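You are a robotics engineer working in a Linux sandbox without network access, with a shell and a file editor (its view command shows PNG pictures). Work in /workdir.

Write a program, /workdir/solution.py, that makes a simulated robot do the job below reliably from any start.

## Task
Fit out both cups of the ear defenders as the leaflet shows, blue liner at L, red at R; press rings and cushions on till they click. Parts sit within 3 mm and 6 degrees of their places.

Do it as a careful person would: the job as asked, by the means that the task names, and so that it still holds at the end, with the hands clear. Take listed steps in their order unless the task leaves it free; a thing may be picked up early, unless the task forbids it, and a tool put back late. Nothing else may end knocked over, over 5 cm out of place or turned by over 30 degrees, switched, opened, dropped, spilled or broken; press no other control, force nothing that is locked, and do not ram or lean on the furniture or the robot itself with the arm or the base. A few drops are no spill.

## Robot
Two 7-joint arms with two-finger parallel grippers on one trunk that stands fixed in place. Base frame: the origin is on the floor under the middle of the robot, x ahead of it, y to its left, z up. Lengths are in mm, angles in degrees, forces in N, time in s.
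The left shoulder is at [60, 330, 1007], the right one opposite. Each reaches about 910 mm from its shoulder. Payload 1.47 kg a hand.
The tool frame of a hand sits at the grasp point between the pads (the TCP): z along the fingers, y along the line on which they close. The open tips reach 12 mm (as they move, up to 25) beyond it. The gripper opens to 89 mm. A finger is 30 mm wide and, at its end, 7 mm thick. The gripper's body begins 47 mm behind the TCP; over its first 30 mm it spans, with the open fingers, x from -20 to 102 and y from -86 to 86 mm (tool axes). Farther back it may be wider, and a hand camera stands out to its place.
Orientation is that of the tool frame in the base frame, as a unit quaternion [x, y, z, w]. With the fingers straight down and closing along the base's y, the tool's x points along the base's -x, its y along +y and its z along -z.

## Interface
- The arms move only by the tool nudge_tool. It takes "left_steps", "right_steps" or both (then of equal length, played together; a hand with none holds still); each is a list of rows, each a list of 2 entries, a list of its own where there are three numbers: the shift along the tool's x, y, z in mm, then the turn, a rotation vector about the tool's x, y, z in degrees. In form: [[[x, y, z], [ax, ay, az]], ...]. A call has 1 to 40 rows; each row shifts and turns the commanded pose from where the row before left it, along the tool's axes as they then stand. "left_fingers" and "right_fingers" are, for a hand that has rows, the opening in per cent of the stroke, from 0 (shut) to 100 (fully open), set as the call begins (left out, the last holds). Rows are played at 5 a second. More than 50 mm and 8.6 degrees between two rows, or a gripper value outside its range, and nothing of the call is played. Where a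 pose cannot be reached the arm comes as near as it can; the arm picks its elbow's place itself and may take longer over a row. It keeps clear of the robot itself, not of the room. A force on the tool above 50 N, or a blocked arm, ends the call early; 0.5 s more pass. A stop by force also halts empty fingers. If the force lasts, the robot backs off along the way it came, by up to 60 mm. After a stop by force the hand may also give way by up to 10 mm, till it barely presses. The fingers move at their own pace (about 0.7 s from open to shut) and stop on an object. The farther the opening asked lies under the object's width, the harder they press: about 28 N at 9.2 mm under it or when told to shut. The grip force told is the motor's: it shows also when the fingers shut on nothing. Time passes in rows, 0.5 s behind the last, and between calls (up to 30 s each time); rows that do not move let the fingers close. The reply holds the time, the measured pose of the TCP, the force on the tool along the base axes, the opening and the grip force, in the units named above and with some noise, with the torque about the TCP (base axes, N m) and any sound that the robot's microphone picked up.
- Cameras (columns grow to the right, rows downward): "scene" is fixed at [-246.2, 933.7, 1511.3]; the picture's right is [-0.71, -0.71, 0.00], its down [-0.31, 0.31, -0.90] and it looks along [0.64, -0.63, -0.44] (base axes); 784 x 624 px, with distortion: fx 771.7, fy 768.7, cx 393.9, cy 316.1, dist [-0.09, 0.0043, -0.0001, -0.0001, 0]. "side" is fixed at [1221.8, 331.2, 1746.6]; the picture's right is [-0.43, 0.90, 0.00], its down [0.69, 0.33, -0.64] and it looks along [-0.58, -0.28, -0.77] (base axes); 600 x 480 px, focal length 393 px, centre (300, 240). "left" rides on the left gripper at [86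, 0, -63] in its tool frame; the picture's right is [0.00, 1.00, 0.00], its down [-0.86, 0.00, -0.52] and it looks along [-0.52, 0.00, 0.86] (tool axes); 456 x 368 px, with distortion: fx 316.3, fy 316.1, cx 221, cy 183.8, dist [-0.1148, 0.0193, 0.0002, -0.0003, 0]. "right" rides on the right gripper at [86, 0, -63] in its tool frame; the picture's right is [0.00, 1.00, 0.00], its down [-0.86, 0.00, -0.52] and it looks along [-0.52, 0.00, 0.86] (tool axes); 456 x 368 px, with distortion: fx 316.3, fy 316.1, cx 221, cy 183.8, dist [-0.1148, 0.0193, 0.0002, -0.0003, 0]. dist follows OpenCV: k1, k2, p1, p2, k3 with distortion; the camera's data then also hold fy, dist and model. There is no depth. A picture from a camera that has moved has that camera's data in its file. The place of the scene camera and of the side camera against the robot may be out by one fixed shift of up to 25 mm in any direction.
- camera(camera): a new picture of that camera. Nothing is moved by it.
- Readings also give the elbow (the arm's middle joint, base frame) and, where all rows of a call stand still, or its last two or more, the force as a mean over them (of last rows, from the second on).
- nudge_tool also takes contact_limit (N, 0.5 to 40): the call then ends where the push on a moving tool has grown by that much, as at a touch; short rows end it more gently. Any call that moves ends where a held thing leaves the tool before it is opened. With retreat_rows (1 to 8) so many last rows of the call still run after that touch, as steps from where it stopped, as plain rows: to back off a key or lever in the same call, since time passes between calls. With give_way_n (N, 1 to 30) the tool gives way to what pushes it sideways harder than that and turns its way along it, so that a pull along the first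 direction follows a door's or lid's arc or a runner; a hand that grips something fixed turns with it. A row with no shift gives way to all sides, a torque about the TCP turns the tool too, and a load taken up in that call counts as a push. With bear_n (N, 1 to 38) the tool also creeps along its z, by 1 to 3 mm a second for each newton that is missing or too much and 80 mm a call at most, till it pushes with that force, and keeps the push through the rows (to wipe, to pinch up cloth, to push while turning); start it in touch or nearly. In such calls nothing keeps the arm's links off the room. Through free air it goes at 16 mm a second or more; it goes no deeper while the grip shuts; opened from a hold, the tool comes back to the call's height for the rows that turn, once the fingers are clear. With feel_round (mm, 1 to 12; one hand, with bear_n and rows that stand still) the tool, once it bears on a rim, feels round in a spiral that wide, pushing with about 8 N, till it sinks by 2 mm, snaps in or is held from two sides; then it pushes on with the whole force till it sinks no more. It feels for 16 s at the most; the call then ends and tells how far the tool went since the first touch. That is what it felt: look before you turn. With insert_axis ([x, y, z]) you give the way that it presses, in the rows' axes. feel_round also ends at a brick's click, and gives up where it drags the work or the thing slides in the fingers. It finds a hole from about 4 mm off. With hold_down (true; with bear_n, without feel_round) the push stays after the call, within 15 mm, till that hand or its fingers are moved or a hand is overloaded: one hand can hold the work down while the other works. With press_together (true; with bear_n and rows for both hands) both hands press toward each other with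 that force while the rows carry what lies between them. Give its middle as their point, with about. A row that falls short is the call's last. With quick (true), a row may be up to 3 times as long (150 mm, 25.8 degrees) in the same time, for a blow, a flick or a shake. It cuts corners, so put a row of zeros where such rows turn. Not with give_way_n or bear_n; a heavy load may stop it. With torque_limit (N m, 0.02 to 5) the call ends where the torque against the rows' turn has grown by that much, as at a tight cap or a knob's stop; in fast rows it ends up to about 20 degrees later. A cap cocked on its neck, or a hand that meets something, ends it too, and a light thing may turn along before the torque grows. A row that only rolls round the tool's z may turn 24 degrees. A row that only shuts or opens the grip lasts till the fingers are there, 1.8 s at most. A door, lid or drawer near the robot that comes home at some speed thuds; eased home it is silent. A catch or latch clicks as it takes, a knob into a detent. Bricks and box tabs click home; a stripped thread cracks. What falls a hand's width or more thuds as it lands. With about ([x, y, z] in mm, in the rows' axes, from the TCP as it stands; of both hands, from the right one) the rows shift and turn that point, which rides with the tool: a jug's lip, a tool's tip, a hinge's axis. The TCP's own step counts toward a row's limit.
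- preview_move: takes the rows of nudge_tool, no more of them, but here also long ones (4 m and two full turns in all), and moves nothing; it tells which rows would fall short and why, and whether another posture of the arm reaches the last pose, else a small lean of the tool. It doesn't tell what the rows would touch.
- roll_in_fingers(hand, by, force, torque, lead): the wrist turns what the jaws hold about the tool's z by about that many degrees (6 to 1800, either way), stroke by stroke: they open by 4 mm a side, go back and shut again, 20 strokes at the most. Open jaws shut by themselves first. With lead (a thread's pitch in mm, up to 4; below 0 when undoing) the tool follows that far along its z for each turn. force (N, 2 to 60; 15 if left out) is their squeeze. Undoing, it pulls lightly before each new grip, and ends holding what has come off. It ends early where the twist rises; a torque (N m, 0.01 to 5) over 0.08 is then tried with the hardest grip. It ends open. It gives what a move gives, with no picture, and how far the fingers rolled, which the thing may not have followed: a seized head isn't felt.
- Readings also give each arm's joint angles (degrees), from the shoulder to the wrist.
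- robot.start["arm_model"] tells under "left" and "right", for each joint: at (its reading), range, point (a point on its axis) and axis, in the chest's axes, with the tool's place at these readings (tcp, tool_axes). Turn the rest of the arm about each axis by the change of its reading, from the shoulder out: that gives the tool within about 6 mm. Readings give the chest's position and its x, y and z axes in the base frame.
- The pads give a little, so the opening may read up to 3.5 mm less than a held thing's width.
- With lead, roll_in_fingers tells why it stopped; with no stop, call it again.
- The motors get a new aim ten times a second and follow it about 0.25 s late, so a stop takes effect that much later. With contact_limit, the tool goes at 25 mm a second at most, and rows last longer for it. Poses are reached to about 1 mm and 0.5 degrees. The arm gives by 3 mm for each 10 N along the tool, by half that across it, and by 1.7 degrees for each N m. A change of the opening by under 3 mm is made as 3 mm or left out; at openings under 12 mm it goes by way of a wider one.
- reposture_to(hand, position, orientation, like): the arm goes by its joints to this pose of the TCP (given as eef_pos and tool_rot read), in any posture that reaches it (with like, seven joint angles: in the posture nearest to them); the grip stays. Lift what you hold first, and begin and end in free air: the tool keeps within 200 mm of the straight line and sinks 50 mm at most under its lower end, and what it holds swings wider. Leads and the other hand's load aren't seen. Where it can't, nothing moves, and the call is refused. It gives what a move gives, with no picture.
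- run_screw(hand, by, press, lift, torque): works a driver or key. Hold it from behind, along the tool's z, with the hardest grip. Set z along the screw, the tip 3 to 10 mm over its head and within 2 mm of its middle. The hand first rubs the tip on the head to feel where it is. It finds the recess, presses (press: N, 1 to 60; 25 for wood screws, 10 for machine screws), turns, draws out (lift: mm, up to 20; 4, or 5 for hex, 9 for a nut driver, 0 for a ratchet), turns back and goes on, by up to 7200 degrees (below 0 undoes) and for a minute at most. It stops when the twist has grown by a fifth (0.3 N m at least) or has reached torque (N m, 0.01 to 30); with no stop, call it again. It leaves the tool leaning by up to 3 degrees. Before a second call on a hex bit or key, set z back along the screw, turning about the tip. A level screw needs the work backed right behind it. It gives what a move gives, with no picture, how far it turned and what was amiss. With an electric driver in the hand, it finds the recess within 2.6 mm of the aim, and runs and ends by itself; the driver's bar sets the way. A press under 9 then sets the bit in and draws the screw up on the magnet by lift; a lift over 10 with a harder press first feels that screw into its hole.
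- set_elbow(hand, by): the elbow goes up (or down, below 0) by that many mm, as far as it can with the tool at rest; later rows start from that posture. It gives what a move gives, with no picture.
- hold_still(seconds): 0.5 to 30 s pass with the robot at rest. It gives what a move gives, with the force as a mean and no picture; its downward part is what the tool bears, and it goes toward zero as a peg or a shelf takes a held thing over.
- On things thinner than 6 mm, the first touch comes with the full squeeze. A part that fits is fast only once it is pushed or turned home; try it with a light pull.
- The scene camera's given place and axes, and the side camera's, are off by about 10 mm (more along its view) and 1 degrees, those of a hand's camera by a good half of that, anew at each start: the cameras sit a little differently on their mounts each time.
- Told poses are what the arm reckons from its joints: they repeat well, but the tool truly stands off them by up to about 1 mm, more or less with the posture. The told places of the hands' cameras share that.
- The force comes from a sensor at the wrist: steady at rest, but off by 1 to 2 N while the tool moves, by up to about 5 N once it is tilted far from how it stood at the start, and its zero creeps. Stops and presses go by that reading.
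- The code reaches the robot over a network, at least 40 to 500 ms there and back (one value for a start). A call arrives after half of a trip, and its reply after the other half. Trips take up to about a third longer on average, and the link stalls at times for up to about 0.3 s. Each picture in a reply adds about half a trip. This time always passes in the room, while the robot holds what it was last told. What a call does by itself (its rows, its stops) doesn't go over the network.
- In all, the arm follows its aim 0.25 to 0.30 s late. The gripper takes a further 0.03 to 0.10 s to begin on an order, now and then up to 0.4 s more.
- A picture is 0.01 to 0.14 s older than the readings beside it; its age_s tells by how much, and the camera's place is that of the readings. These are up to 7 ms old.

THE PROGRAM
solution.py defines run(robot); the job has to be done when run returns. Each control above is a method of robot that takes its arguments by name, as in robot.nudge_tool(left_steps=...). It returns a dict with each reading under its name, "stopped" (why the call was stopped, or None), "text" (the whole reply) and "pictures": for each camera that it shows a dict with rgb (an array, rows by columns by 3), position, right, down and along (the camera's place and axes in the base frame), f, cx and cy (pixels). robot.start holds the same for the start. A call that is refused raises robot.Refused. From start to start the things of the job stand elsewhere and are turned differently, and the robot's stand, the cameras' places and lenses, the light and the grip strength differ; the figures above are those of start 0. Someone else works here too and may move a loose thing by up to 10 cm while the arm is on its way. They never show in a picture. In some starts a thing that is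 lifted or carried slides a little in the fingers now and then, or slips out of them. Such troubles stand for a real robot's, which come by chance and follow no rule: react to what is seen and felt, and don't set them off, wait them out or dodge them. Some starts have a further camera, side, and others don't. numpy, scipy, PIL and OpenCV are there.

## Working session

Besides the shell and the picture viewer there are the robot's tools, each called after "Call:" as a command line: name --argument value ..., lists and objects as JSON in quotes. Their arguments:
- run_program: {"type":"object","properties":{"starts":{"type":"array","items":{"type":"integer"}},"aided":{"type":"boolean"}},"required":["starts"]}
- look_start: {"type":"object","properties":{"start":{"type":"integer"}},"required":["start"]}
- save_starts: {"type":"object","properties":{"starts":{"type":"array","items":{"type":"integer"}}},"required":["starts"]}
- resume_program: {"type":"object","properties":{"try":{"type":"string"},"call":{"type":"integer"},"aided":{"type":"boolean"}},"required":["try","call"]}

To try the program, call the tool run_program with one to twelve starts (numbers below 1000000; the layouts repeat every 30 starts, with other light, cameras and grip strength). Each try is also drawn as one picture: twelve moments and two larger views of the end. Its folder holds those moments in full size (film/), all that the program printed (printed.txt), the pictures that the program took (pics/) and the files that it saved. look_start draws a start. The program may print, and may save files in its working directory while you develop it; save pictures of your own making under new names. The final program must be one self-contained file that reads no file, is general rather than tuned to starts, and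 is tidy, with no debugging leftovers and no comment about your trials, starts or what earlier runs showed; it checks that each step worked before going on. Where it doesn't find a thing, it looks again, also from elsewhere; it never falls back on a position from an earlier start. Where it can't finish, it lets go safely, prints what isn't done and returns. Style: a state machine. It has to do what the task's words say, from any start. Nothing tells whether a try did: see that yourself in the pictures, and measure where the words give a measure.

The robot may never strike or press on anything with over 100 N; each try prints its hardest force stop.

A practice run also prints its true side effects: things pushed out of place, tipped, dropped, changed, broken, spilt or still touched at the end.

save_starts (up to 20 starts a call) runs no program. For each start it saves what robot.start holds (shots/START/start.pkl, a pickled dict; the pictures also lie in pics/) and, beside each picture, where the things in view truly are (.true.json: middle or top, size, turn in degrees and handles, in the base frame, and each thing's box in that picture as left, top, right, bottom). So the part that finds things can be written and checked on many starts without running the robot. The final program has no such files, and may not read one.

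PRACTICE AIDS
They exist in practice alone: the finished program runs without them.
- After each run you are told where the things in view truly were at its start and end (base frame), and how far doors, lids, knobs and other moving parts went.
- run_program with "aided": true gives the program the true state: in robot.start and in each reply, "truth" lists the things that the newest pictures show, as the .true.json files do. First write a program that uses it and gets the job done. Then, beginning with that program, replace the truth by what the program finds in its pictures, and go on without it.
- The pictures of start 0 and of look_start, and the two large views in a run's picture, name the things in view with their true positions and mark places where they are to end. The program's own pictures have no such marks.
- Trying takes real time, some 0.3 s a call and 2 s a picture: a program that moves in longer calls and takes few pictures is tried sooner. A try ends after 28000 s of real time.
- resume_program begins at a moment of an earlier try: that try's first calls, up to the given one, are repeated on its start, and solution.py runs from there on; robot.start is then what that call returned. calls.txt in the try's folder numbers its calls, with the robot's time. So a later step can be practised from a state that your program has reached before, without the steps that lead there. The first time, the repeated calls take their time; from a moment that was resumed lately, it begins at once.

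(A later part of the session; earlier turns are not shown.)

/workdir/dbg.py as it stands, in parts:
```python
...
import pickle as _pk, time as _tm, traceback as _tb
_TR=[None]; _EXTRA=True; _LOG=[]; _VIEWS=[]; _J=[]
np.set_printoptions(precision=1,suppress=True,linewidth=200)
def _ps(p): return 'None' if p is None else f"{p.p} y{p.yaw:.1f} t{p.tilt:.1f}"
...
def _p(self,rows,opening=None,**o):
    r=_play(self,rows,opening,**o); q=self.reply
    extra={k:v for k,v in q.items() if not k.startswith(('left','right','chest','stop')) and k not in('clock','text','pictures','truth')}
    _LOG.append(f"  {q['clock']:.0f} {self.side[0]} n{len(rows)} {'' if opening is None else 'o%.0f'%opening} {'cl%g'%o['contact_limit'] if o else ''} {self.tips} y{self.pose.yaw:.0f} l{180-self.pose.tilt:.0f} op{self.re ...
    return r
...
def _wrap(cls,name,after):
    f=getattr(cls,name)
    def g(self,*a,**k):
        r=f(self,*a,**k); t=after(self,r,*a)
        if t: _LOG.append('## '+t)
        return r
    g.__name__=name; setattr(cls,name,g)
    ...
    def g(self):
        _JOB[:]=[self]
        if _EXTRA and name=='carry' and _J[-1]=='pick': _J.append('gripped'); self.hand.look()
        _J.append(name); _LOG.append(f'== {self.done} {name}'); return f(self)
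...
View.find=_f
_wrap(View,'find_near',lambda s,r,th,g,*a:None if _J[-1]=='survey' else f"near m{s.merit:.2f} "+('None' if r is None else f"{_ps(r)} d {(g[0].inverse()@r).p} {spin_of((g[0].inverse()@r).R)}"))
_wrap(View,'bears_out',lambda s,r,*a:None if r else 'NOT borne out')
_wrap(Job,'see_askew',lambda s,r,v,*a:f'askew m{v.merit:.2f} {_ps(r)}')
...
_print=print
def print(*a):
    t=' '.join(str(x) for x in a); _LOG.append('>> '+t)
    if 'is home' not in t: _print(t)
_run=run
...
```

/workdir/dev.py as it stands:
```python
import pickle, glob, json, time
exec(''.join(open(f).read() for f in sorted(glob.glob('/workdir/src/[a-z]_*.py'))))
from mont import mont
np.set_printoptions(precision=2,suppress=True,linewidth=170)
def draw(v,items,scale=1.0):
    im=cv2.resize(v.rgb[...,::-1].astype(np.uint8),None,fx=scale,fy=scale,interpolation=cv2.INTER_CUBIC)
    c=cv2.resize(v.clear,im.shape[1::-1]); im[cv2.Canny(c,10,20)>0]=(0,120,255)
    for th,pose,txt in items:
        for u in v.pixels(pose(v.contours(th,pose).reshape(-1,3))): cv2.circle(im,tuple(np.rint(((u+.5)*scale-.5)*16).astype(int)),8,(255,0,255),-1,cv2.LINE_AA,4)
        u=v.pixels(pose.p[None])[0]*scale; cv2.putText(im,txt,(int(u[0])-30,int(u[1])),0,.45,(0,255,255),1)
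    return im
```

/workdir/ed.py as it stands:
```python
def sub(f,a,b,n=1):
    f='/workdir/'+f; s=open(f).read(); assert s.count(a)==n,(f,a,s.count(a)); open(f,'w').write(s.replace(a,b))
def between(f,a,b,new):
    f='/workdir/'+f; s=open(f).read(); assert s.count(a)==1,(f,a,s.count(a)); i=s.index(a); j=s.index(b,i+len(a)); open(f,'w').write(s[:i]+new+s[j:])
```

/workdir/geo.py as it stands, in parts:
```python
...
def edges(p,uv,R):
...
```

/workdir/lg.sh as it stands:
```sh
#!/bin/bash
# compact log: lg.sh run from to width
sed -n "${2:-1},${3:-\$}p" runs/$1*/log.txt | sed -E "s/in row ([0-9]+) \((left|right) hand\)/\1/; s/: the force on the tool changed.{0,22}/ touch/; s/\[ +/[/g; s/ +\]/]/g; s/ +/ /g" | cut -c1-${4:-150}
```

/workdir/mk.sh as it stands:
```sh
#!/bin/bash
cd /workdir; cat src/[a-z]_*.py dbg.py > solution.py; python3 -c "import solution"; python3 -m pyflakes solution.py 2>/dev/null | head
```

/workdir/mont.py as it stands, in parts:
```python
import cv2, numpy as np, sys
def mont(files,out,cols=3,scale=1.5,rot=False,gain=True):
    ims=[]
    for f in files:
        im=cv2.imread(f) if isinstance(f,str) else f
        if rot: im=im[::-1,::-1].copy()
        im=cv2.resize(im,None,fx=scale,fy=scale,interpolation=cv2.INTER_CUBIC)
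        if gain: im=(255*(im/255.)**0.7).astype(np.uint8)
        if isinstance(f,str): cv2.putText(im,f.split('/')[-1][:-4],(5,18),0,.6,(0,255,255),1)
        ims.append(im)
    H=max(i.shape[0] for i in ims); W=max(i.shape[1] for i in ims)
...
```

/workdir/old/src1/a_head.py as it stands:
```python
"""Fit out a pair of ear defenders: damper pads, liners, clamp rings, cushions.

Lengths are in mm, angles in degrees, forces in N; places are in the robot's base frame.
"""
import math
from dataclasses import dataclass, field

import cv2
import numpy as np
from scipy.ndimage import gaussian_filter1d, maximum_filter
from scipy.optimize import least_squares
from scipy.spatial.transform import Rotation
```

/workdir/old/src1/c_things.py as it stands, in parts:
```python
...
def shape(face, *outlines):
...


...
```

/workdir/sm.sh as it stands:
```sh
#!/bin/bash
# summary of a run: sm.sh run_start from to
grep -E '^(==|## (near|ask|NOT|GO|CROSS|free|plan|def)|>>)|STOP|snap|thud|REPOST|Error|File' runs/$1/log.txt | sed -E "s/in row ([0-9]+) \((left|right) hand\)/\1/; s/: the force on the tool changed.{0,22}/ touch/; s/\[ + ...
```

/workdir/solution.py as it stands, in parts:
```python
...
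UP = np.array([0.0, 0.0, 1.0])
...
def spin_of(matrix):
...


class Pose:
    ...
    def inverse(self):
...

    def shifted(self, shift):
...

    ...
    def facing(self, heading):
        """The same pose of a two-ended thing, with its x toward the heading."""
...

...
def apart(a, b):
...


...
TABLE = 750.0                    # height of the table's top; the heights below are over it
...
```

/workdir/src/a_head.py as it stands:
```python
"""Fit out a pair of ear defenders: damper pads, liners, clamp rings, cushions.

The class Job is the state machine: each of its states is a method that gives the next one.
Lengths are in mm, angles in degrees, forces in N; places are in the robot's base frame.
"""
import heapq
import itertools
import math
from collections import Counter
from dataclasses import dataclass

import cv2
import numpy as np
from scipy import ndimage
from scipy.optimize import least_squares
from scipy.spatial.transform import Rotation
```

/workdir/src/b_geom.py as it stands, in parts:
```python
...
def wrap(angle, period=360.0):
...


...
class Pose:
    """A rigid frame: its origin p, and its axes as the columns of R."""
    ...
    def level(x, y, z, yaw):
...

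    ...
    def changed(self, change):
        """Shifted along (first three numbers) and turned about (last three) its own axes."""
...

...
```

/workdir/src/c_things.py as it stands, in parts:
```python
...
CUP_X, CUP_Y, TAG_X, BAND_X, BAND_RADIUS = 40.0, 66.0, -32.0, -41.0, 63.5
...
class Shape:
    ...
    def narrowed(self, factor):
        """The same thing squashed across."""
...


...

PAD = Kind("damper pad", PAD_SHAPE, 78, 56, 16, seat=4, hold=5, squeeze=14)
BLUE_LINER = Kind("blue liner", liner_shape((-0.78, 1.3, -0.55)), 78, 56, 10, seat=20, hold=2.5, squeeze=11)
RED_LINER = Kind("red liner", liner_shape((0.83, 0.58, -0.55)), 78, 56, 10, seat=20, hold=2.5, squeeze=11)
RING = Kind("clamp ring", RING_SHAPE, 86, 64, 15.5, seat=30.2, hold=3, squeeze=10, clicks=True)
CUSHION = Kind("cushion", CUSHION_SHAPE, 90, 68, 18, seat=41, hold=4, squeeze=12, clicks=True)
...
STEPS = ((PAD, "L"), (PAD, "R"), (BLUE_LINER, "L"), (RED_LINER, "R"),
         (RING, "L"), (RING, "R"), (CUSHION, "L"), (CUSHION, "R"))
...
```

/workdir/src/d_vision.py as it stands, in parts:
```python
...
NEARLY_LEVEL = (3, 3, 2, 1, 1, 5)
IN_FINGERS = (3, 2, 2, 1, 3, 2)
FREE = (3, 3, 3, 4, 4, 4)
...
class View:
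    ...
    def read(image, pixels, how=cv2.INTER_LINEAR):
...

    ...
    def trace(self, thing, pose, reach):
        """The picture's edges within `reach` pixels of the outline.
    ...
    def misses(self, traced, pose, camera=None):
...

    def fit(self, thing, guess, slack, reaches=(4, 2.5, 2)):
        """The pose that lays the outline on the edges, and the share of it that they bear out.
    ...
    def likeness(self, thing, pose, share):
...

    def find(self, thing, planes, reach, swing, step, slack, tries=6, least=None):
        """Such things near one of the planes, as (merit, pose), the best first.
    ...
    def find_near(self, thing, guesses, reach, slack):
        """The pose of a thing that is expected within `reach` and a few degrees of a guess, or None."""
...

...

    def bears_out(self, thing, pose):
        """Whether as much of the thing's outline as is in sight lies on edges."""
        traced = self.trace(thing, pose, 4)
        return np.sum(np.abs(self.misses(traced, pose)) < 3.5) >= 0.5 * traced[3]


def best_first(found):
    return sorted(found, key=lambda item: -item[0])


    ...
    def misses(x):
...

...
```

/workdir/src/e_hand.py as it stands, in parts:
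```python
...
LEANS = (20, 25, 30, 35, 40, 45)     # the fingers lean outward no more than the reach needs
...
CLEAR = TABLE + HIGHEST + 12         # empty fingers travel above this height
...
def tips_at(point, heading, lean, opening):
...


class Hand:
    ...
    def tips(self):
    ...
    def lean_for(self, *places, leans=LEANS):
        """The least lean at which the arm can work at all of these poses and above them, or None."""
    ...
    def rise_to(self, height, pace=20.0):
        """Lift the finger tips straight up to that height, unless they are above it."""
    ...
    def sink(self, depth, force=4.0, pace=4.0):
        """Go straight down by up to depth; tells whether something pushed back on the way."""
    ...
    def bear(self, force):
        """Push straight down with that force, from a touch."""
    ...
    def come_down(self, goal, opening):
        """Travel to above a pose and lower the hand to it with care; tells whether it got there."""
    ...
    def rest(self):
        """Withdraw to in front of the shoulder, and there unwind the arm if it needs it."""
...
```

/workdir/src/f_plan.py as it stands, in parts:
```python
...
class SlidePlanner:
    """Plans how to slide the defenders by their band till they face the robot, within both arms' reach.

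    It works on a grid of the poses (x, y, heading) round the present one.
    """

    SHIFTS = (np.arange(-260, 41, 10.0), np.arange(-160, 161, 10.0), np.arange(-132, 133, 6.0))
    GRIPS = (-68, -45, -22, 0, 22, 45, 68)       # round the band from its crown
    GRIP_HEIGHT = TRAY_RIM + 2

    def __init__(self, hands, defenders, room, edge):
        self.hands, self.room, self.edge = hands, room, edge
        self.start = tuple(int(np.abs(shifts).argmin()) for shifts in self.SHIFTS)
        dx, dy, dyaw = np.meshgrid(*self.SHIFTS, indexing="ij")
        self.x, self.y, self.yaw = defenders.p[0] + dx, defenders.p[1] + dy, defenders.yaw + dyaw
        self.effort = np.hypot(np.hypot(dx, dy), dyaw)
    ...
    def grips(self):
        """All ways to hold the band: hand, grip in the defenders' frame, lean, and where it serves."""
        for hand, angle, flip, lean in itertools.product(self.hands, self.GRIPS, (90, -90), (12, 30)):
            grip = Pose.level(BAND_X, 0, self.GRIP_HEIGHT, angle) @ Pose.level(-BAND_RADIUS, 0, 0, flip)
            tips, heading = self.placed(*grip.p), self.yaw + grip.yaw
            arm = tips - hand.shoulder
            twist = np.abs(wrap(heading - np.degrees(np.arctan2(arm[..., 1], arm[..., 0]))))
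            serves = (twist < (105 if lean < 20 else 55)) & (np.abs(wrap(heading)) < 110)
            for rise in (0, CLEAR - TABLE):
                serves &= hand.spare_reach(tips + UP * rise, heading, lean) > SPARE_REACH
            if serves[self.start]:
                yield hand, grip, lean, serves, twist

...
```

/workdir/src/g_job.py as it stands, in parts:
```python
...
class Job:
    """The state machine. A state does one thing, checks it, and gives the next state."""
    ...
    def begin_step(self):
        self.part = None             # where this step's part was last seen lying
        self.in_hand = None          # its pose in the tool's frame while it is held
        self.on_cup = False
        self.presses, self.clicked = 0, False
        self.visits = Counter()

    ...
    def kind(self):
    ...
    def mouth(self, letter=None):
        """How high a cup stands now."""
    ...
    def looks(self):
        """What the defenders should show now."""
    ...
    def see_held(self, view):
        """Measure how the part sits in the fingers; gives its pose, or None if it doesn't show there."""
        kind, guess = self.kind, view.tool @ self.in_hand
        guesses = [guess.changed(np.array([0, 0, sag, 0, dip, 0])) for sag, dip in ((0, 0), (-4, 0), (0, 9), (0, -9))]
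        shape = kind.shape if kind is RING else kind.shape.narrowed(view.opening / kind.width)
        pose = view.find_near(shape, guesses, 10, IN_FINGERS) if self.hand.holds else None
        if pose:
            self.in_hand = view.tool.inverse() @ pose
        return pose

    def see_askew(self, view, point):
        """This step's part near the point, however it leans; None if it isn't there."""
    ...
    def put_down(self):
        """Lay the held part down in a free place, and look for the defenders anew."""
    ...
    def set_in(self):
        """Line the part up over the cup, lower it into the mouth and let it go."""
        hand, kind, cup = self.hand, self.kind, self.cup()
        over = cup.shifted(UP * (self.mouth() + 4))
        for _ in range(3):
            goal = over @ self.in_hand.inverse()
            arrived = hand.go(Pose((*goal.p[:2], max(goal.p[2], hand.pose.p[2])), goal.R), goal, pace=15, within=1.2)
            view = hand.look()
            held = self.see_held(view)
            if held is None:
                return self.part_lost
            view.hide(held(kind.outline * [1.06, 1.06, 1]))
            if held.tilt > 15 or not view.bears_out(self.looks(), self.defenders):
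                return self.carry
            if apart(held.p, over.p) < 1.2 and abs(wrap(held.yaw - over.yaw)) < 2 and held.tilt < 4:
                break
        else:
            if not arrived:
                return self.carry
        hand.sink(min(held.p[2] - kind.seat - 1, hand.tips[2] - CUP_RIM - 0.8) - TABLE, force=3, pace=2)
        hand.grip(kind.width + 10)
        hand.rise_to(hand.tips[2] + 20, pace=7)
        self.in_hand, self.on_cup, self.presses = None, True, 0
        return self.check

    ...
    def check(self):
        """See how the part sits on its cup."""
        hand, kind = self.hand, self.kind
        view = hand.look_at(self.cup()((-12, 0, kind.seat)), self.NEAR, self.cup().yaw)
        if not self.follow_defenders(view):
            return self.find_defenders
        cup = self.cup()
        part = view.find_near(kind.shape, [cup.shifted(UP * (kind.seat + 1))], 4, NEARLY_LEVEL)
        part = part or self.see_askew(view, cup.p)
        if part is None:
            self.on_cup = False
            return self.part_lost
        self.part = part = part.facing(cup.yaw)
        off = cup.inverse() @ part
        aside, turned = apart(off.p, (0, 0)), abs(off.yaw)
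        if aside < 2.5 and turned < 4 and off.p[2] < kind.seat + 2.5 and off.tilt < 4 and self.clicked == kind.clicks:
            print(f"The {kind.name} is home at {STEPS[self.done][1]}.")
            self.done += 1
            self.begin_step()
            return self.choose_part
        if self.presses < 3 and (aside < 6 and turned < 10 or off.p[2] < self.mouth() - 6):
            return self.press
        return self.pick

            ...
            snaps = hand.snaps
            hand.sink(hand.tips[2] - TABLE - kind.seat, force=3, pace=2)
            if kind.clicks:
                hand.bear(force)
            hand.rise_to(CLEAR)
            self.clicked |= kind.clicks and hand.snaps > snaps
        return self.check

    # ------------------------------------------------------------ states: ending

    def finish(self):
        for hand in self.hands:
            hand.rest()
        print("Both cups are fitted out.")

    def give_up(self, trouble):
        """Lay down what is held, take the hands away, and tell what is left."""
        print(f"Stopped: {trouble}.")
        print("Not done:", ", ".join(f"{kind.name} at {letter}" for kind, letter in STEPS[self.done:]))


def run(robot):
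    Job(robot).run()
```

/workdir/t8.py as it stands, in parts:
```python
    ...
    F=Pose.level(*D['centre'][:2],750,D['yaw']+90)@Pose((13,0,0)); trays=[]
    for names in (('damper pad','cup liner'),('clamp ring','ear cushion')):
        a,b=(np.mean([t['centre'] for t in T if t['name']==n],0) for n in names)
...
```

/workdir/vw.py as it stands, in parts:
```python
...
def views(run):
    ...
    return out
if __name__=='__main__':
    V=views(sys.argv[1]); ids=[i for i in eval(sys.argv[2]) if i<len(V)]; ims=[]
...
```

```bash
cd /workdir; python3 - <<'E'
from ed import *
sub('dbg.py',"""{'cl%g'%o['contact_limit'] if o else ''}""","""{' '.join(f'{k[0]}{k[1]}{x:g}' for k,x in o.items() if np.isscalar(x))}""")
E
./lg.sh 010_start37 36 100 150
```

```text
 picture 12
## stock cla[737 -243] cla[737 -148] cus[632 -148] cus[629 -249] dam[782 310] blu[679 297] red[667 390] dam[770 402] trays [685 -197] [725 349]
## defenders [751.3 72.9 750.] y-12.9 t0.0 {'L': 1, 'R': -1}
== 0 arrange
## plan left lean 12 to [661.3 32.9 750.] y11.1 t0.0
 72 r n14 [470.8 -330.4 1000.1] y0 l20 op88.9 g0.1 F[0 0 0] j[-20 140 -14 47 10] 
 75 l n13 o89 [722. 86.8 901.8] y-30 l20 op88.9 g0.0 F[0 0 0] j[15 80 -8 44 -6] 
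 picture 13
## near m0.57 [750.1 73.9 750.] y-13.0 t0.0 d [-1.4 0.7 0.] [0. 0. -0.1]
 77 l n5 o34 [674. 31.1 820.6] y-35 l12 op33.5 g0.0 F[0 0 0] j[15 80 -11 46 -3] 
 80 l n14 cl4 [674.4 31.8 763.4] y-35 l12 op33.5 g0.0 F[0 0 0] j[14 81 -12 40 -3] 
 82 l n3 o0 [674.6 31.7 763.2] y-35 l12 op25.2 g27.7 F[0 0 0] j[14 81 -12 40 -3] 
 83 l n3 o30 [674.6 31.8 762.3] y-35 l12 op30.2 g0.0 F[0 0 0] j[14 81 -12 40 -3] 
 85 l n6 [674.6 31.6 821.2] y-35 l12 op30.2 g0.1 F[0 0 0] j[14 80 -11 47 -4] 
== 0 find_defenders
 87 l n8 o89 [729. 74.3 1008.] y-0 l20 op88.9 g0.0 F[0 0 0] j[4 58 -11 64 26] 
 picture 14
## stock blu[678 299] cla[735 -147] dam[783 310] cus[627 -152] cla[737 -243] cus[629 -249] red[667 390] dam[770 402] trays [685 -197] [725 349]
## defenders [753.3 68.6 750.] y-16.8 t0.0 {'L': 1, 'R': -1}
== 0 arrange
## plan left lean 12 to [653.3 28.6 750.] y7.2 t0.0
 92 l n7 o89 [722.6 83. 900.1] y-30 l20 op88.9 g0.0 F[0 0 0] j[16 79 -9 44 -6] 
 picture 15
## near m0.58 [753.8 68.6 750.] y-16.6 t0.0 d [0.5 0.1 0.] [0. 0. 0.2]
 94 l n5 o34 [674.4 31.4 820.9] y-39 l12 op33.5 g0.0 F[0 0 0] j[16 79 -12 48 -7] 
 98 l n14 cl4 [674.9 31.3 763.1] y-39 l12 op33.5 g0.1 F[0 0 0] j[15 80 -13 41 -6] 
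 99 l n3 o0 [674.9 31.1 763.1] y-39 l12 op25.2 g28.1 F[0 0 0] j[15 80 -13 41 -6] 
 100 l n3 o30 [674.5 31.2 762.6] y-39 l12 op30.2 g0.0 F[0 0 0] j[15 80 -13 41 -6] 
 102 l n6 [674.5 31.4 820.9] y-39 l12 op30.2 g0.2 F[0 0 0] j[16 79 -12 47 -7] 
== 0 find_defenders
 104 l n8 o89 [732.7 69.5 1008.8] y0 l20 op88.9 g0.0 F[0 0 0] j[5 55 -12 66 27] 
 picture 16
## stock blu[679 298] cla[735 -147] dam[783 310] cus[627 -151] cla[737 -243] cus[629 -249] red[667 390] dam[770 402] trays [685 -197] [725 349]
## defenders [754.7 64.6 750.] y-18.7 t0.0 {'L': 1, 'R': -1}
== 0 arrange
## plan left lean 12 to [654.7 24.6 750.] y5.3 t0.0
 110 l n7 o89 [724.6 79.7 899.6] y-30 l20 op88.9 g0.0 F[0 0 0] j[14 77 -8 45 -6] 
 picture 17
## near m0.53 [755.2 64.6 750.] y-18.7 t0.0 d [0.5 0.2 0.] [0. 0. -0.1]
 112 l n5 o34 [674.6 30.2 821.2] y-41 l12 op33.8 g0.0 F[0 0 1] j[16 79 -10 47 -10] 
 115 l n14 cl4 [674.5 30.4 763.1] y-41 l12 op33.8 g0.1 F[0 0 0] j[15 80 -12 41 -10] 
 117 l n3 o0 [674.5 30.4 762.7] y-41 l12 op25.6 g28.1 F[-1 0 0] j[15 80 -12 41 -10] 
 118 l n3 o30 [674.4 30.4 762.7] y-41 l12 op29.5 g0.0 F[0 0 0] j[15 80 -12 41 -10] 
 120 l n6 [674.2 30.1 820.8] y-41 l12 op29.5 g0.0 F[0 0 0] j[16 79 -10 47 -10] 
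== 0 find_defenders
 122 l n8 o89 [733.6 65.4 1007.2] y-0 l20 op88.9 g0.0 F[0 0 0] j[3 55 -11 66 26] 
 picture 18
## stock blu[678 299] cla[735 -147] dam[783 310] cus[627 -151] cla[737 -243] cus[629 -249] red[667 390] dam[770 402] trays [685 -197] [725 349]
## defenders [754.6 61.2 750.] y-19.8 t0.0 {'L': 1, 'R': -1}
== 0 arrange
## plan left lean 12 to [654.6 31.2 750.] y4.2 t0.0
 128 l n7 o89 [724.1 76.8 900.8] y-30 l20 op88.9 g0.0 F[0 0 0] j[13 77 -7 45 -6] 
 picture 19
## near m0.64 [755.1 61.6 750.] y-19.8 t0.0 d [0.3 0.5 0.] [0. 0. -0.1]
 130 l n5 o34 [674.3 28. 820.8] y-42 l12 op33.8 g0.1 F[0 0 0] j[18 78 -12 48 -10] 
 133 l n14 cl4 [674.5 28.2 763.3] y-42 l12 op33.8 g0.0 F[0 0 0] j[17 80 -13 41 -10] 
 134 l n3 o0 [674.6 28.2 763.1] y-42 l12 op25.2 g27.9 F[0 0 0] j[17 80 -13 41 -10] 
 136 l n3 o30 [674.5 28.2 763.3] y-42 l12 op30.2 g0.1 F[0 0 0] j[17 80 -13 41 -10] 
 138 l n6 [674.2 28.5 820.4] y-42 l12 op30.2 g0.0 F[0 0 0] j[18 79 -11 47 -10] 
== 0 find_defenders
 140 l n9 o89 [733.5 61.3 1008.4] y-0 l20 op88.9 g0.1 F[0 0 0] j[5 53 -12 67 27] 
 picture 20
## stock blu[678 299] cla[735 -147] dam[783 310] cus[627 -151] cla[737 -243] cus[629 -249] red[667 390] dam[770 402] trays [685 -197] [725 349]
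## defenders [756. 56.9 750.] y-22.2 t0.0 {'L': 1, 'R': -1}
== 0 arrange
```

```bash
cd /workdir; python3 - <<'E'
from ed import *
sub('src/f_plan.py','@ Pose.level(-BAND_RADIUS, 0, 0, flip)','@ Pose.level(-BAND_RADIUS, 0, 0, flip)\n            grip = grip @ Pose((-12, 0, 0))')
sub('src/f_plan.py','(-68, -45, -22, 0, 22, 45, 68)','(-63, -42, -21, 0, 21, 42, 63)')
E
cat > ih.py <<'E'
from vw import *
NAMES={PAD:'damper pad',BLUE_LINER:'cup liner',RED_LINER:'cup liner',RING:'clamp ring',CUSHION:'ear cushion'}
def J(v,k): return None if v.d['job'][k] is None else Pose(*v.d['job'][k])
def true_of(v,kind,near):
    t=v.d.get('truth')
    if not t: return None
    t=t['things'] if isinstance(t,dict) else t
    c=[x for x in t if x['name']==NAMES[kind]]
    if not c: return None
    return min(c,key=lambda x:np.linalg.norm(np.array(x['centre'])-near))
def mid(kind,p): return p((0,0,kind.height/2))
if __name__=='__main__':
  for run in sys.argv[1:]:
    V=views(run)
    for v in V:
        if v.d['state'] not in('gripped','carry','set_in'): continue
        k=STEPS[v.d['job']['done']][0]; g=v.tool@J(v,'in_hand'); t=true_of(v,k,mid(k,g))
        sh=k.shape if k is RING else k.shape.narrowed(v.opening/k.width)
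        gs=[g.changed(np.array([0, 0, sag, 0, dip, 0])) for sag, dip in ((0, 0), (-4, 0), (0, 9), (0, -9))]
        f=v.find(sh,gs,(10,10),9,.8,IN_FINGERS,4,.3)
        s=f'{v.index} {k.name[:4]} {v.d["state"][:5]:5} op{v.opening:.0f}'
        if t: s+=f' true-prior {np.array(t["centre"])-mid(k,g)} y{wrap(t["yaw"]+90-g.yaw,180):.0f} t{t["tilt"]}(prior {g.tilt:.0f})'
        if f and t: p=f[0][1]; s+=f' | true-fit {np.array(t["centre"])-mid(k,p)} y{wrap(t["yaw"]+90-p.yaw,180):.0f} t{p.tilt:.0f} m{f[0][0]*.7+.3:.2f}'
        print(s)
E
python3 - <<'E'
s=open('/workdir/dev.py').read().replace('precision=2','precision=1'); open('/workdir/dev.py','w').write(s)
E
python3 ih.py 010_start35 010_start36 | sed -E 's/ +/ /g'
```

```text
15 damp gripp op44 true-prior [0.9 0.4 0. ] y0 t0(prior 0) | true-fit [-1.1 -0.3 1.6] y4 t2 m0.72
16 damp carry op44 true-prior [0.7 0.6 0. ] y1 t0(prior 0) | true-fit [-0.2 0.9 1.8] y1 t8 m0.78
17 damp set_i op44 true-prior [-0.2 0.7 1.5] y0 t8(prior 0) | true-fit [-1.2 1.5 2. ] y-2 t4 m0.81
18 damp set_i op44 true-prior [-1.4 1.5 2.5] y-1 t4(prior 0) | true-fit [-1. 0.8 1.4] y1 t3 m0.78
19 damp set_i op44 true-prior [-1.1 0.5 1. ] y1 t6(prior 0) | true-fit [-1.8 1.6 2.9] y-2 t4 m0.81
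23 damp gripp op42 true-prior [1.3 0.3 0. ] y0 t0(prior 0) | true-fit [-0.6 0.4 -1.2] y0 t0 m0.75
24 damp carry op42 true-prior [ 0.9 -0. 0.1] y0 t0(prior 0) | true-fit [-0.8 2.4 5.6] y-6 t2 m0.78
25 damp set_i op42 true-prior [-0.5 3. 6. ] y-5 t2(prior 0) | true-fit [-0.1 5.1 4.5] y-12 t5 m0.71
26 damp set_i op42 true-prior [0. 4.6 4.3] y-12 t6(prior 1) | true-fit [-0.1 7.9 1.8] y-20 t1 m0.68
27 damp set_i op42 true-prior [1.4 8. 1.4] y-21 t8(prior 0) | true-fit [ 1.4 3.9 -0.1] y-9 t5 m0.58
31 blue gripp op46 true-prior [-0.4 0.5 0. ] y-1 t0(prior 0) | true-fit [-1.3 0.7 -0.6] y-0 t1 m0.79
32 blue carry op46 true-prior [-0.3 0.5 0.9] y-1 t0(prior 0) | true-fit [-0.9 0.7 -0.9] y-1 t3 m0.85
33 blue set_i op46 true-prior [-0.5 0.3 -2. ] y-1 t3(prior 0) | true-fit [-1.6 0.4 -0.5] y-1 t5 m0.86
34 blue set_i op46 true-prior [-1.4 1. -0.5] y-1 t2(prior 1) | true-fit [-1.3 1. -0.1] y-1 t2 m0.85
38 red gripp op46 true-prior [-0.9 -0.3 0. ] y-0 t0(prior 0) | true-fit [-1.5 -0.1 -0.1] y-1 t1 m0.75
39 red carry op46 true-prior [-0.9 0.1 0.3] y-0 t0(prior 0) | true-fit [-1. 0.4 0.2] y-0 t0 m0.87
40 red set_i op46 true-prior [-0.9 0.3 -0.7] y-1 t0(prior 0) | true-fit [-2.2 0.3 -0.2] y-1 t2 m0.83
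44 clam gripp op64 true-prior [-0.1 -1.7 0.3] y-0 t0(prior 0) | true-fit [-0.2 -0.9 -0.1] y-1 t0 m0.84
45 clam carry op64 true-prior [ 0.8 -1.3 0.9] y0 t0(prior 0) | true-fit [ 0.7 -0.5 0.2] y0 t0 m0.80
46 clam set_i op64 true-prior [-0.1 0.4 -0.5] y-0 t0(prior 0) | true-fit [ 0.3 0.4 -0. ] y-0 t0 m0.92
15 damp gripp op44 true-prior [ 0.2 -0.2 -0. ] y-1 t0(prior 0) | true-fit [-0.9 0. 0.5] y-1 t2 m0.78
16 damp carry op44 true-prior [0.1 0.3 0.3] y-0 t0(prior 0) | true-fit [-0.7 0.4 -1.4] y-1 t3 m0.94
17 damp set_i op44 true-prior [-0.3 -0.2 -1.9] y-1 t3(prior 0) | true-fit [-0.5 -0.1 -2. ] y-1 t1 m0.92
21 damp gripp op44 true-prior [-0.4 0.2 -0. ] y-1 t0(prior 0) | true-fit [-1.1 0.2 0.5] y-1 t2 m0.86
22 damp carry op44 true-prior [-1.4 0.8 0.3] y-3 t0(prior 0) | true-fit [-1.3 1. 2. ] y-2 t5 m0.84
23 damp set_i op44 true-prior [-1.6 0.7 1.2] y-3 t5(prior 0) | true-fit [-2.1 0.8 -0.3] y-2 t2 m0.91
27 blue gripp op46 true-prior [-0.7 0.2 -0. ] y-0 t0(prior 0) | true-fit [-1.1 0.4 0.5] y-0 t1 m0.99
28 blue carry op46 true-prior [-0.9 0.2 0. ] y-1 t0(prior 0) | true-fit [-1.2 0.4 -1. ] y-1 t2 m0.96
29 blue set_i op46 true-prior [-1.8 0.7 -1. ] y0 t2(prior 0) | true-fit [-2. 0.8 -1.1] y-0 t2 m0.90
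33 red gripp op46 true-prior [-1.4 0.2 -0. ] y-0 t0(prior 0) | true-fit [-1.5 0.3 -0.2] y-0 t0 m0.96
34 red carry op46 true-prior [-1.6 1. -0.1] y-0 t0(prior 0) | true-fit [-1.6 1.1 -0.8] y-0 t1 m0.90
35 red set_i op46 true-prior [-1. 1.1 -1.3] y0 t0(prior 1) | true-fit [-1.8 1.3 -0.6] y0 t2 m0.83
39 clam gripp op64 true-prior [ 0.9 -1.9 0.2] y-1 t0(prior 0) | true-fit [ 1.2 -1.9 0.3] y-1 t1 m0.84
40 clam carry op64 true-prior [ 2.1 -1.3 -0.1] y0 t0(prior 1) | true-fit [ 2.3 -1.1 -1. ] y-1 t8 m0.74
41 clam set_i op64 true-prior [ 1.6 -1.6 -1. ] y-2 t8(prior 0) | true-fit [ 1.5 -1.8 0.4] y-1 t2 m0.72
```

```bash
cd /workdir; cat > t13.py <<'E'
from ih import *
ims=[]
for run,ids in (('010_start35',(16,24,32)),('010_start36',(16,28,40)),('008_start34',(58,67,44))):
    V=views(run)
    for i in ids:
        v=V[i]; k=STEPS[v.d['job']['done']][0]; g=v.tool@J(v,'in_hand')
        sh=k.shape if k is RING else k.shape.narrowed(v.opening/k.width)
        im=draw(v,[(sh,g,'')],2.2)[300:,270:740]; ims.append(im)
mont(ims,'view/a.png',3,1)
E
python3 t13.py
```

```text
(no output)
```

View /workdir/view/a.png

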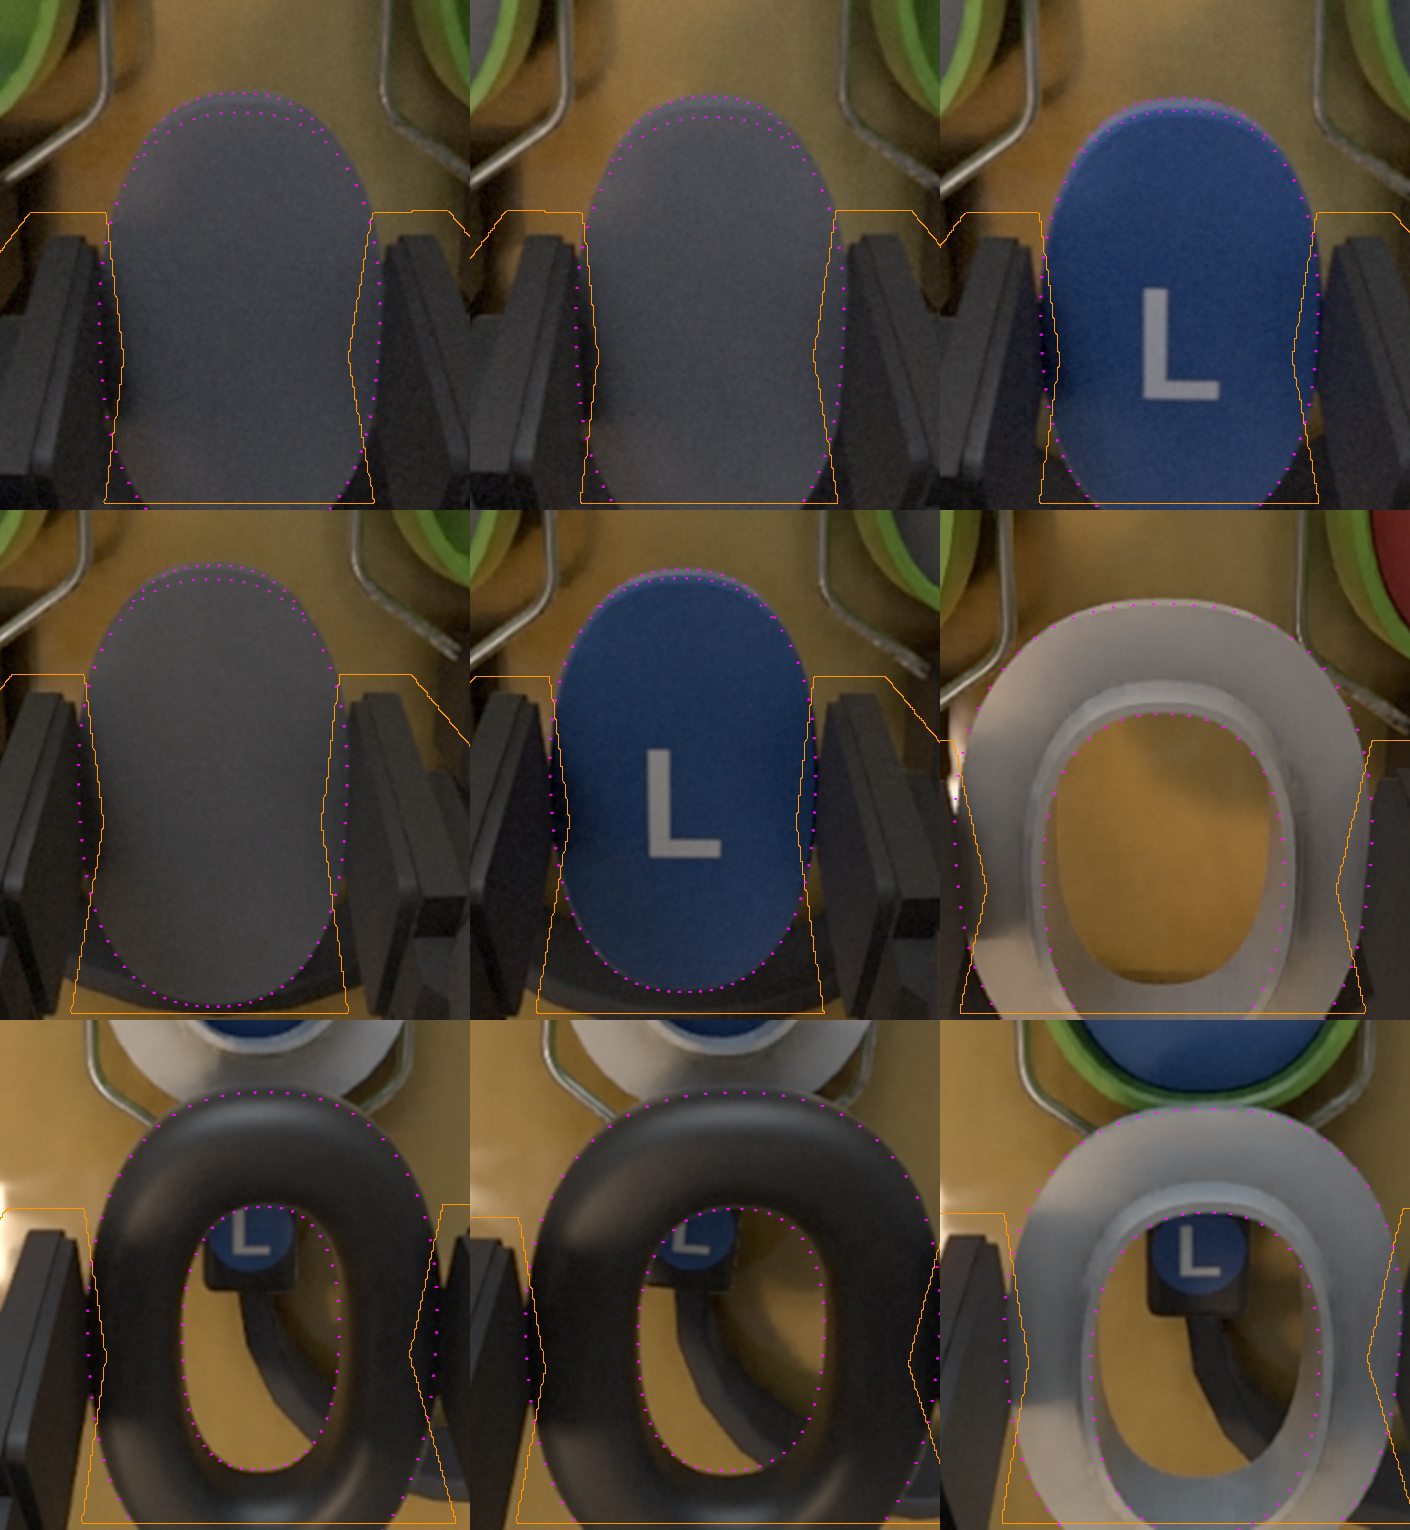

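```bash
cd /workdir; cat > t14.py <<'E'
from ih import *
def share(v,sh,p,reach=3.5):
    t=v.trace(sh,p,reach); return np.sum(np.abs(v.misses(t,p))<reach-.5)/max(t[3],1)
for run in ('010_start35','010_start36','008_start34'):
    V=views(run); prev=None
    for v in V:
        st=v.d['state']
        if st in('gripped','carry') and prev=='pick': ih=J(v,'in_hand')
        prev=st
        if st not in('carry','set_in'): continue
        k=STEPS[v.d['job']['done']][0]; g=v.tool@ih
        sh=k.shape if k is RING else k.shape.narrowed(v.opening/k.width)
        ch=[(0,0,0,0,0,0),(2,0,0,0,0,0),(-2,0,0,0,0,0),(4,0,0,0,0,0),(-4,0,0,0,0,0),(0,0,-4,0,0,0),(0,0,0,0,10,0),(0,0,0,0,-10,0)]
        print(run[-2:],v.index,k.name[:4],st[:3],' '.join(f'{share(v,sh,g.changed(np.array(c,float))):.2f}' for c in ch))
E
python3 t14.py | awk 'NR%2==1'
```

```text
35 16 damp car 0.96 0.87 0.58 0.48 0.09 0.66 1.00 0.58
35 18 damp set 0.82 0.83 0.62 0.90 0.09 0.72 0.96 0.69
35 24 damp car 1.00 0.93 0.60 0.68 0.05 0.73 0.96 0.62
35 26 damp set 0.85 0.86 0.64 0.87 0.09 0.77 0.96 0.69
35 32 blue car 1.00 1.00 0.73 0.14 0.50 0.71 0.97 0.73
35 34 blue set 1.00 1.00 0.83 0.67 0.61 0.65 0.90 0.70
35 40 red  set 1.00 1.00 0.77 0.68 0.59 0.80 0.90 0.71
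35 46 clam set 1.00 0.68 0.64 0.63 0.61 0.69 0.84 0.56
36 17 damp set 1.00 1.00 0.26 0.55 0.06 0.39 0.83 0.42
36 23 damp set 1.00 0.51 0.56 0.47 0.16 0.48 0.83 0.49
36 29 blue set 1.00 0.85 0.66 0.54 0.38 0.55 0.79 0.51
36 35 red  set 1.00 0.77 0.69 0.60 0.42 0.55 0.78 0.60
36 41 clam set 1.00 0.82 0.62 0.63 0.58 0.81 0.77 0.67
34 16 damp set 1.00 0.93 0.76 0.59 0.33 0.53 0.88 0.57
34 18 damp set 1.00 0.89 0.78 0.57 0.50 0.49 0.88 0.52
34 26 damp set 0.71 0.41 1.00 0.47 0.34 0.49 0.84 0.51
34 31 blue set 1.00 0.64 0.88 0.50 0.76 0.50 0.79 0.54
34 37 red  car 1.00 0.69 0.41 0.38 0.11 0.66 0.90 0.69
34 39 red  set 1.00 0.71 0.49 0.50 0.53 0.64 0.90 0.67
34 44 clam car 0.99 0.70 0.64 0.51 0.51 0.61 0.85 0.50
34 52 clam car 0.90 0.80 0.57 0.53 0.50 0.61 0.82 0.41
34 58 cush car 0.99 0.76 0.76 0.56 0.58 0.71 0.68 0.51
34 60 cush set 0.85 0.82 0.89 0.58 0.66 0.85 0.94 0.77
34 67 cush car 0.96 0.73 0.72 0.55 0.47 0.73 0.71 0.52
34 69 cush set 0.96 0.86 0.84 0.75 0.62 0.86 0.80 0.67
34 76 cush car 0.97 0.73 0.81 0.52 0.40 0.62 0.70 0.46
```

```bash
cd /workdir; python3 - <<'E'
from ed import *
V='src/d_vision.py'; H='src/e_hand.py'; G='src/g_job.py'
sub(V,'IN_FINGERS = (3, 2, 2, 1, 3, 2)','SLID = (3, 0, 0, 0, 0, 0)\nIN_FINGERS = (3, 0.5, 2, 0, 3, 0)')
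between(V,'    def bears_out','def best_first','''    def agreement(self, thing, pose):
        """How much of the thing's outline, as far as it is in sight, lies close to edges."""
        traced = self.trace(thing, pose, 3.5)
        return (np.sum(np.abs(self.misses(traced, pose)) < 3) + 1) / (traced[3] + 1)

    def confirm(self, thing, expected, others):
        """The first of the poses that the picture bears out nearly as well as any, or None."""
        poses = [pose for pose in (expected, *others) if pose]
        shares = [self.likeness(thing, pose, self.agreement(thing, pose)) for pose in poses]
        return next((pose for pose, share in zip(poses, shares) if share > max(0.5, max(shares) - 0.15)), None)


''')
sub(G,'''        pose = view.find_near(shape, guesses, 10, IN_FINGERS) if self.hand.holds else None
        if pose:
            self.in_hand = view.tool.inverse() @ pose
        return pose
''','''        slid = view.fit(shape, guess, SLID, (10, 5, 2.5))[0]
        pose = view.confirm(shape, guess, [slid, view.find_near(shape, guesses, 10, IN_FINGERS)])
        if pose is None or not self.hand.holds:
            return None
        self.in_hand = view.tool.inverse() @ pose
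        return pose
''')
sub(G,'not view.bears_out(self.looks(), self.defenders)','view.agreement(self.looks(), self.defenders) < 0.5')
sub(G,'self.presses, self.clicked = 0, False','self.presses, self.pressed_home = 0, False')
sub(G,'self.in_hand, self.on_cup, self.presses = None, True, 0','self.in_hand, self.on_cup, self.presses, self.pressed_home = None, True, 0, False')
between(G,'        part = view.find_near(kind.shape, [cup.shifted','    # ------------------------------------------------------------ states: ending','''        seat = cup.shifted(UP * (kind.seat + 2 * (kind.clicks and not self.pressed_home)))
        part = view.confirm(kind.shape, seat, [view.find_near(kind.shape, [seat], 6, NEARLY_LEVEL)])
        part = part or self.see_askew(view, cup.p)
        if part is None:
            self.on_cup = False
            return self.part_lost
        self.part = part = part.facing(cup.yaw)
        off = seat.inverse() @ part
        aside, turned = apart(off.p, (0, 0)), abs(off.yaw)
        if self.pressed_home and aside < 3 and turned < 6 and off.tilt < 6:
            print(f"The {kind.name} is home at {STEPS[self.done][1]}.")
            self.done += 1
            self.begin_step()
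            return self.choose_part
        if self.presses < 3 and (aside < 6 and turned < 10 or off.p[2] + kind.seat < self.mouth() - 6):
            return self.press
        return self.pick

    def press(self):
        """Press the part home: foam lightly, till it is felt at its depth; a ring or cushion till it clicks."""
        hand, kind, cup, part = self.hand, self.kind, self.cup(), self.part
        uphill = -(cup.R.T @ part.R[:, 2])[:2] * 200
        if kind.clicks:
            spot, opening = (np.clip(uphill[0], -12, 12) * (self.presses > 0), 0), 46
        else:
            spot, opening = np.clip(uphill, (-24, -14), (8, 14)), 0
        point = cup((*spot, max(self.mouth(), part(kind.outline)[:, 2].max() - TABLE) + 5))
        lean = hand.lean_for(Pose(point, cup.R), leans=(12, *LEANS)) or LEANS[-1]
        snaps = hand.snaps
        if hand.come_down(tips_at(point, cup.yaw, lean, opening), opening):
            hand.sink(hand.tips[2] - TABLE - kind.seat, force=3, pace=2)
            if kind.clicks:
                hand.bear(min(38, 31 + 4 * self.presses))
            elif hand.tips[2] < TABLE + kind.seat + kind.height + 1.5:
                self.pressed_home = True
            else:
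                hand.bear(5 + 2 * self.presses)
        hand.rise_to(CLEAR)
        self.presses += 1
        self.pressed_home |= kind.clicks and hand.snaps > snaps
        return self.check

''')
sub('dbg.py',"""_wrap(View,'bears_out',lambda s,r,*a:None if r else 'NOT borne out')""","""_wrap(View,'confirm',lambda s,r,th,e,o:'conf '+('None' if r is None else 'same' if r is e else f'{(e.inverse()@r).p} {spin_of((e.inverse()@r).R)}')+' '+' '.join('-' if p is None else '%.2f'%s.likeness(th,p,s.agreement(th,p)) for p in (e,*o)))""")
sub('dbg.py','_EXTRA=True','_EXTRA=False')
sub('dbg.py',"None if _J[-1]=='survey' else","None if _J[-1]=='survey' or g[0].p[2]>752 and _J[-1] in('carry','set_in','check') else")
sub('sm.sh','(near|ask','(conf|near|ask')
E
./mk.sh; python3 -m pyflakes solution.py 2>&1 | head; python3 -c "import ast;ast.parse(open('solution.py').read())"; cat > t15.py <<'E'
from ih import *
import types
for run in ('010_start35','010_start36'):
    V=views(run); prev=None; out=[]
    for v in V:
        st=v.d['state']
        if st in('gripped','carry') and prev=='pick': ih=J(v,'in_hand')
        prev=st; k=STEPS[v.d['job']['done']][0]
        if st in('carry','set_in'):
            me=types.SimpleNamespace(kind=k,in_hand=ih,hand=types.SimpleNamespace(holds=True)); p=Job.see_held(me,v)
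            out.append('None' if p is None else str((ih.inverse()@me.in_hand).p.round().astype(int)))
        if st=='check':
            j=v.d['job']; seat=J(v,'defenders')@Pose((40,66*j['sides'][STEPS[j['done']][1]],k.seat+2*k.clicks))
            out.append('chk'+str(v.confirm(k.shape,seat,[v.find_near(k.shape,[seat],6,NEARLY_LEVEL)]) is seat))
    print(out)
E
python3 t15.py
```

```text
python3.13: No module named pyflakes
['[0 0 0]', '[1 0 0]', '[1 0 0]', '[1 0 0]', 'chkTrue', '[0 0 0]', '[1 0 0]', '[0 0 0]', '[0 0 0]', 'chkTrue', '[0 0 0]', '[0 0 0]', '[0 0 0]', 'chkTrue', '[0 0 0]', '[0 0 0]', 'chkTrue', '[0 0 0]', '[0 0 0]', 'chkTrue']
['[0 0 0]', '[0 0 0]', 'chkTrue', '[0 0 0]', '[0 0 0]', 'chkTrue', '[0 0 0]', '[0 0 0]', 'chkTrue', '[0 0 0]', '[0 0 0]', 'chkTrue', '[0 0 0]', '[0 0 0]', 'chkTrue']
```

```bash
cd /workdir; python3 - <<'E'
from ed import *
G='src/g_job.py'
sub(G,'''        print("Not done:", ", ".join(f"{kind.name} at {letter}" for kind, letter in STEPS[self.done:]))
''','''        print("Not done:", ", ".join(f"{kind.name} at {letter}" for kind, letter in STEPS[self.done:]))
        with suppress(Stuck, self.robot.Refused):
            if self.in_hand and self.hand.holds:
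                self.put_down()
        with suppress(self.robot.Refused):
            self.hand.rest()
''')
sub('src/a_head.py','from dataclasses','from contextlib import suppress\nfrom dataclasses')
sub('dbg.py',"if 'is home' not in t: _print(t)","if 'is home' not in t and 'Not done' not in t: _print(t)")
E
./mk.sh; python3 -c "import solution"
```

```text
(no output)
```

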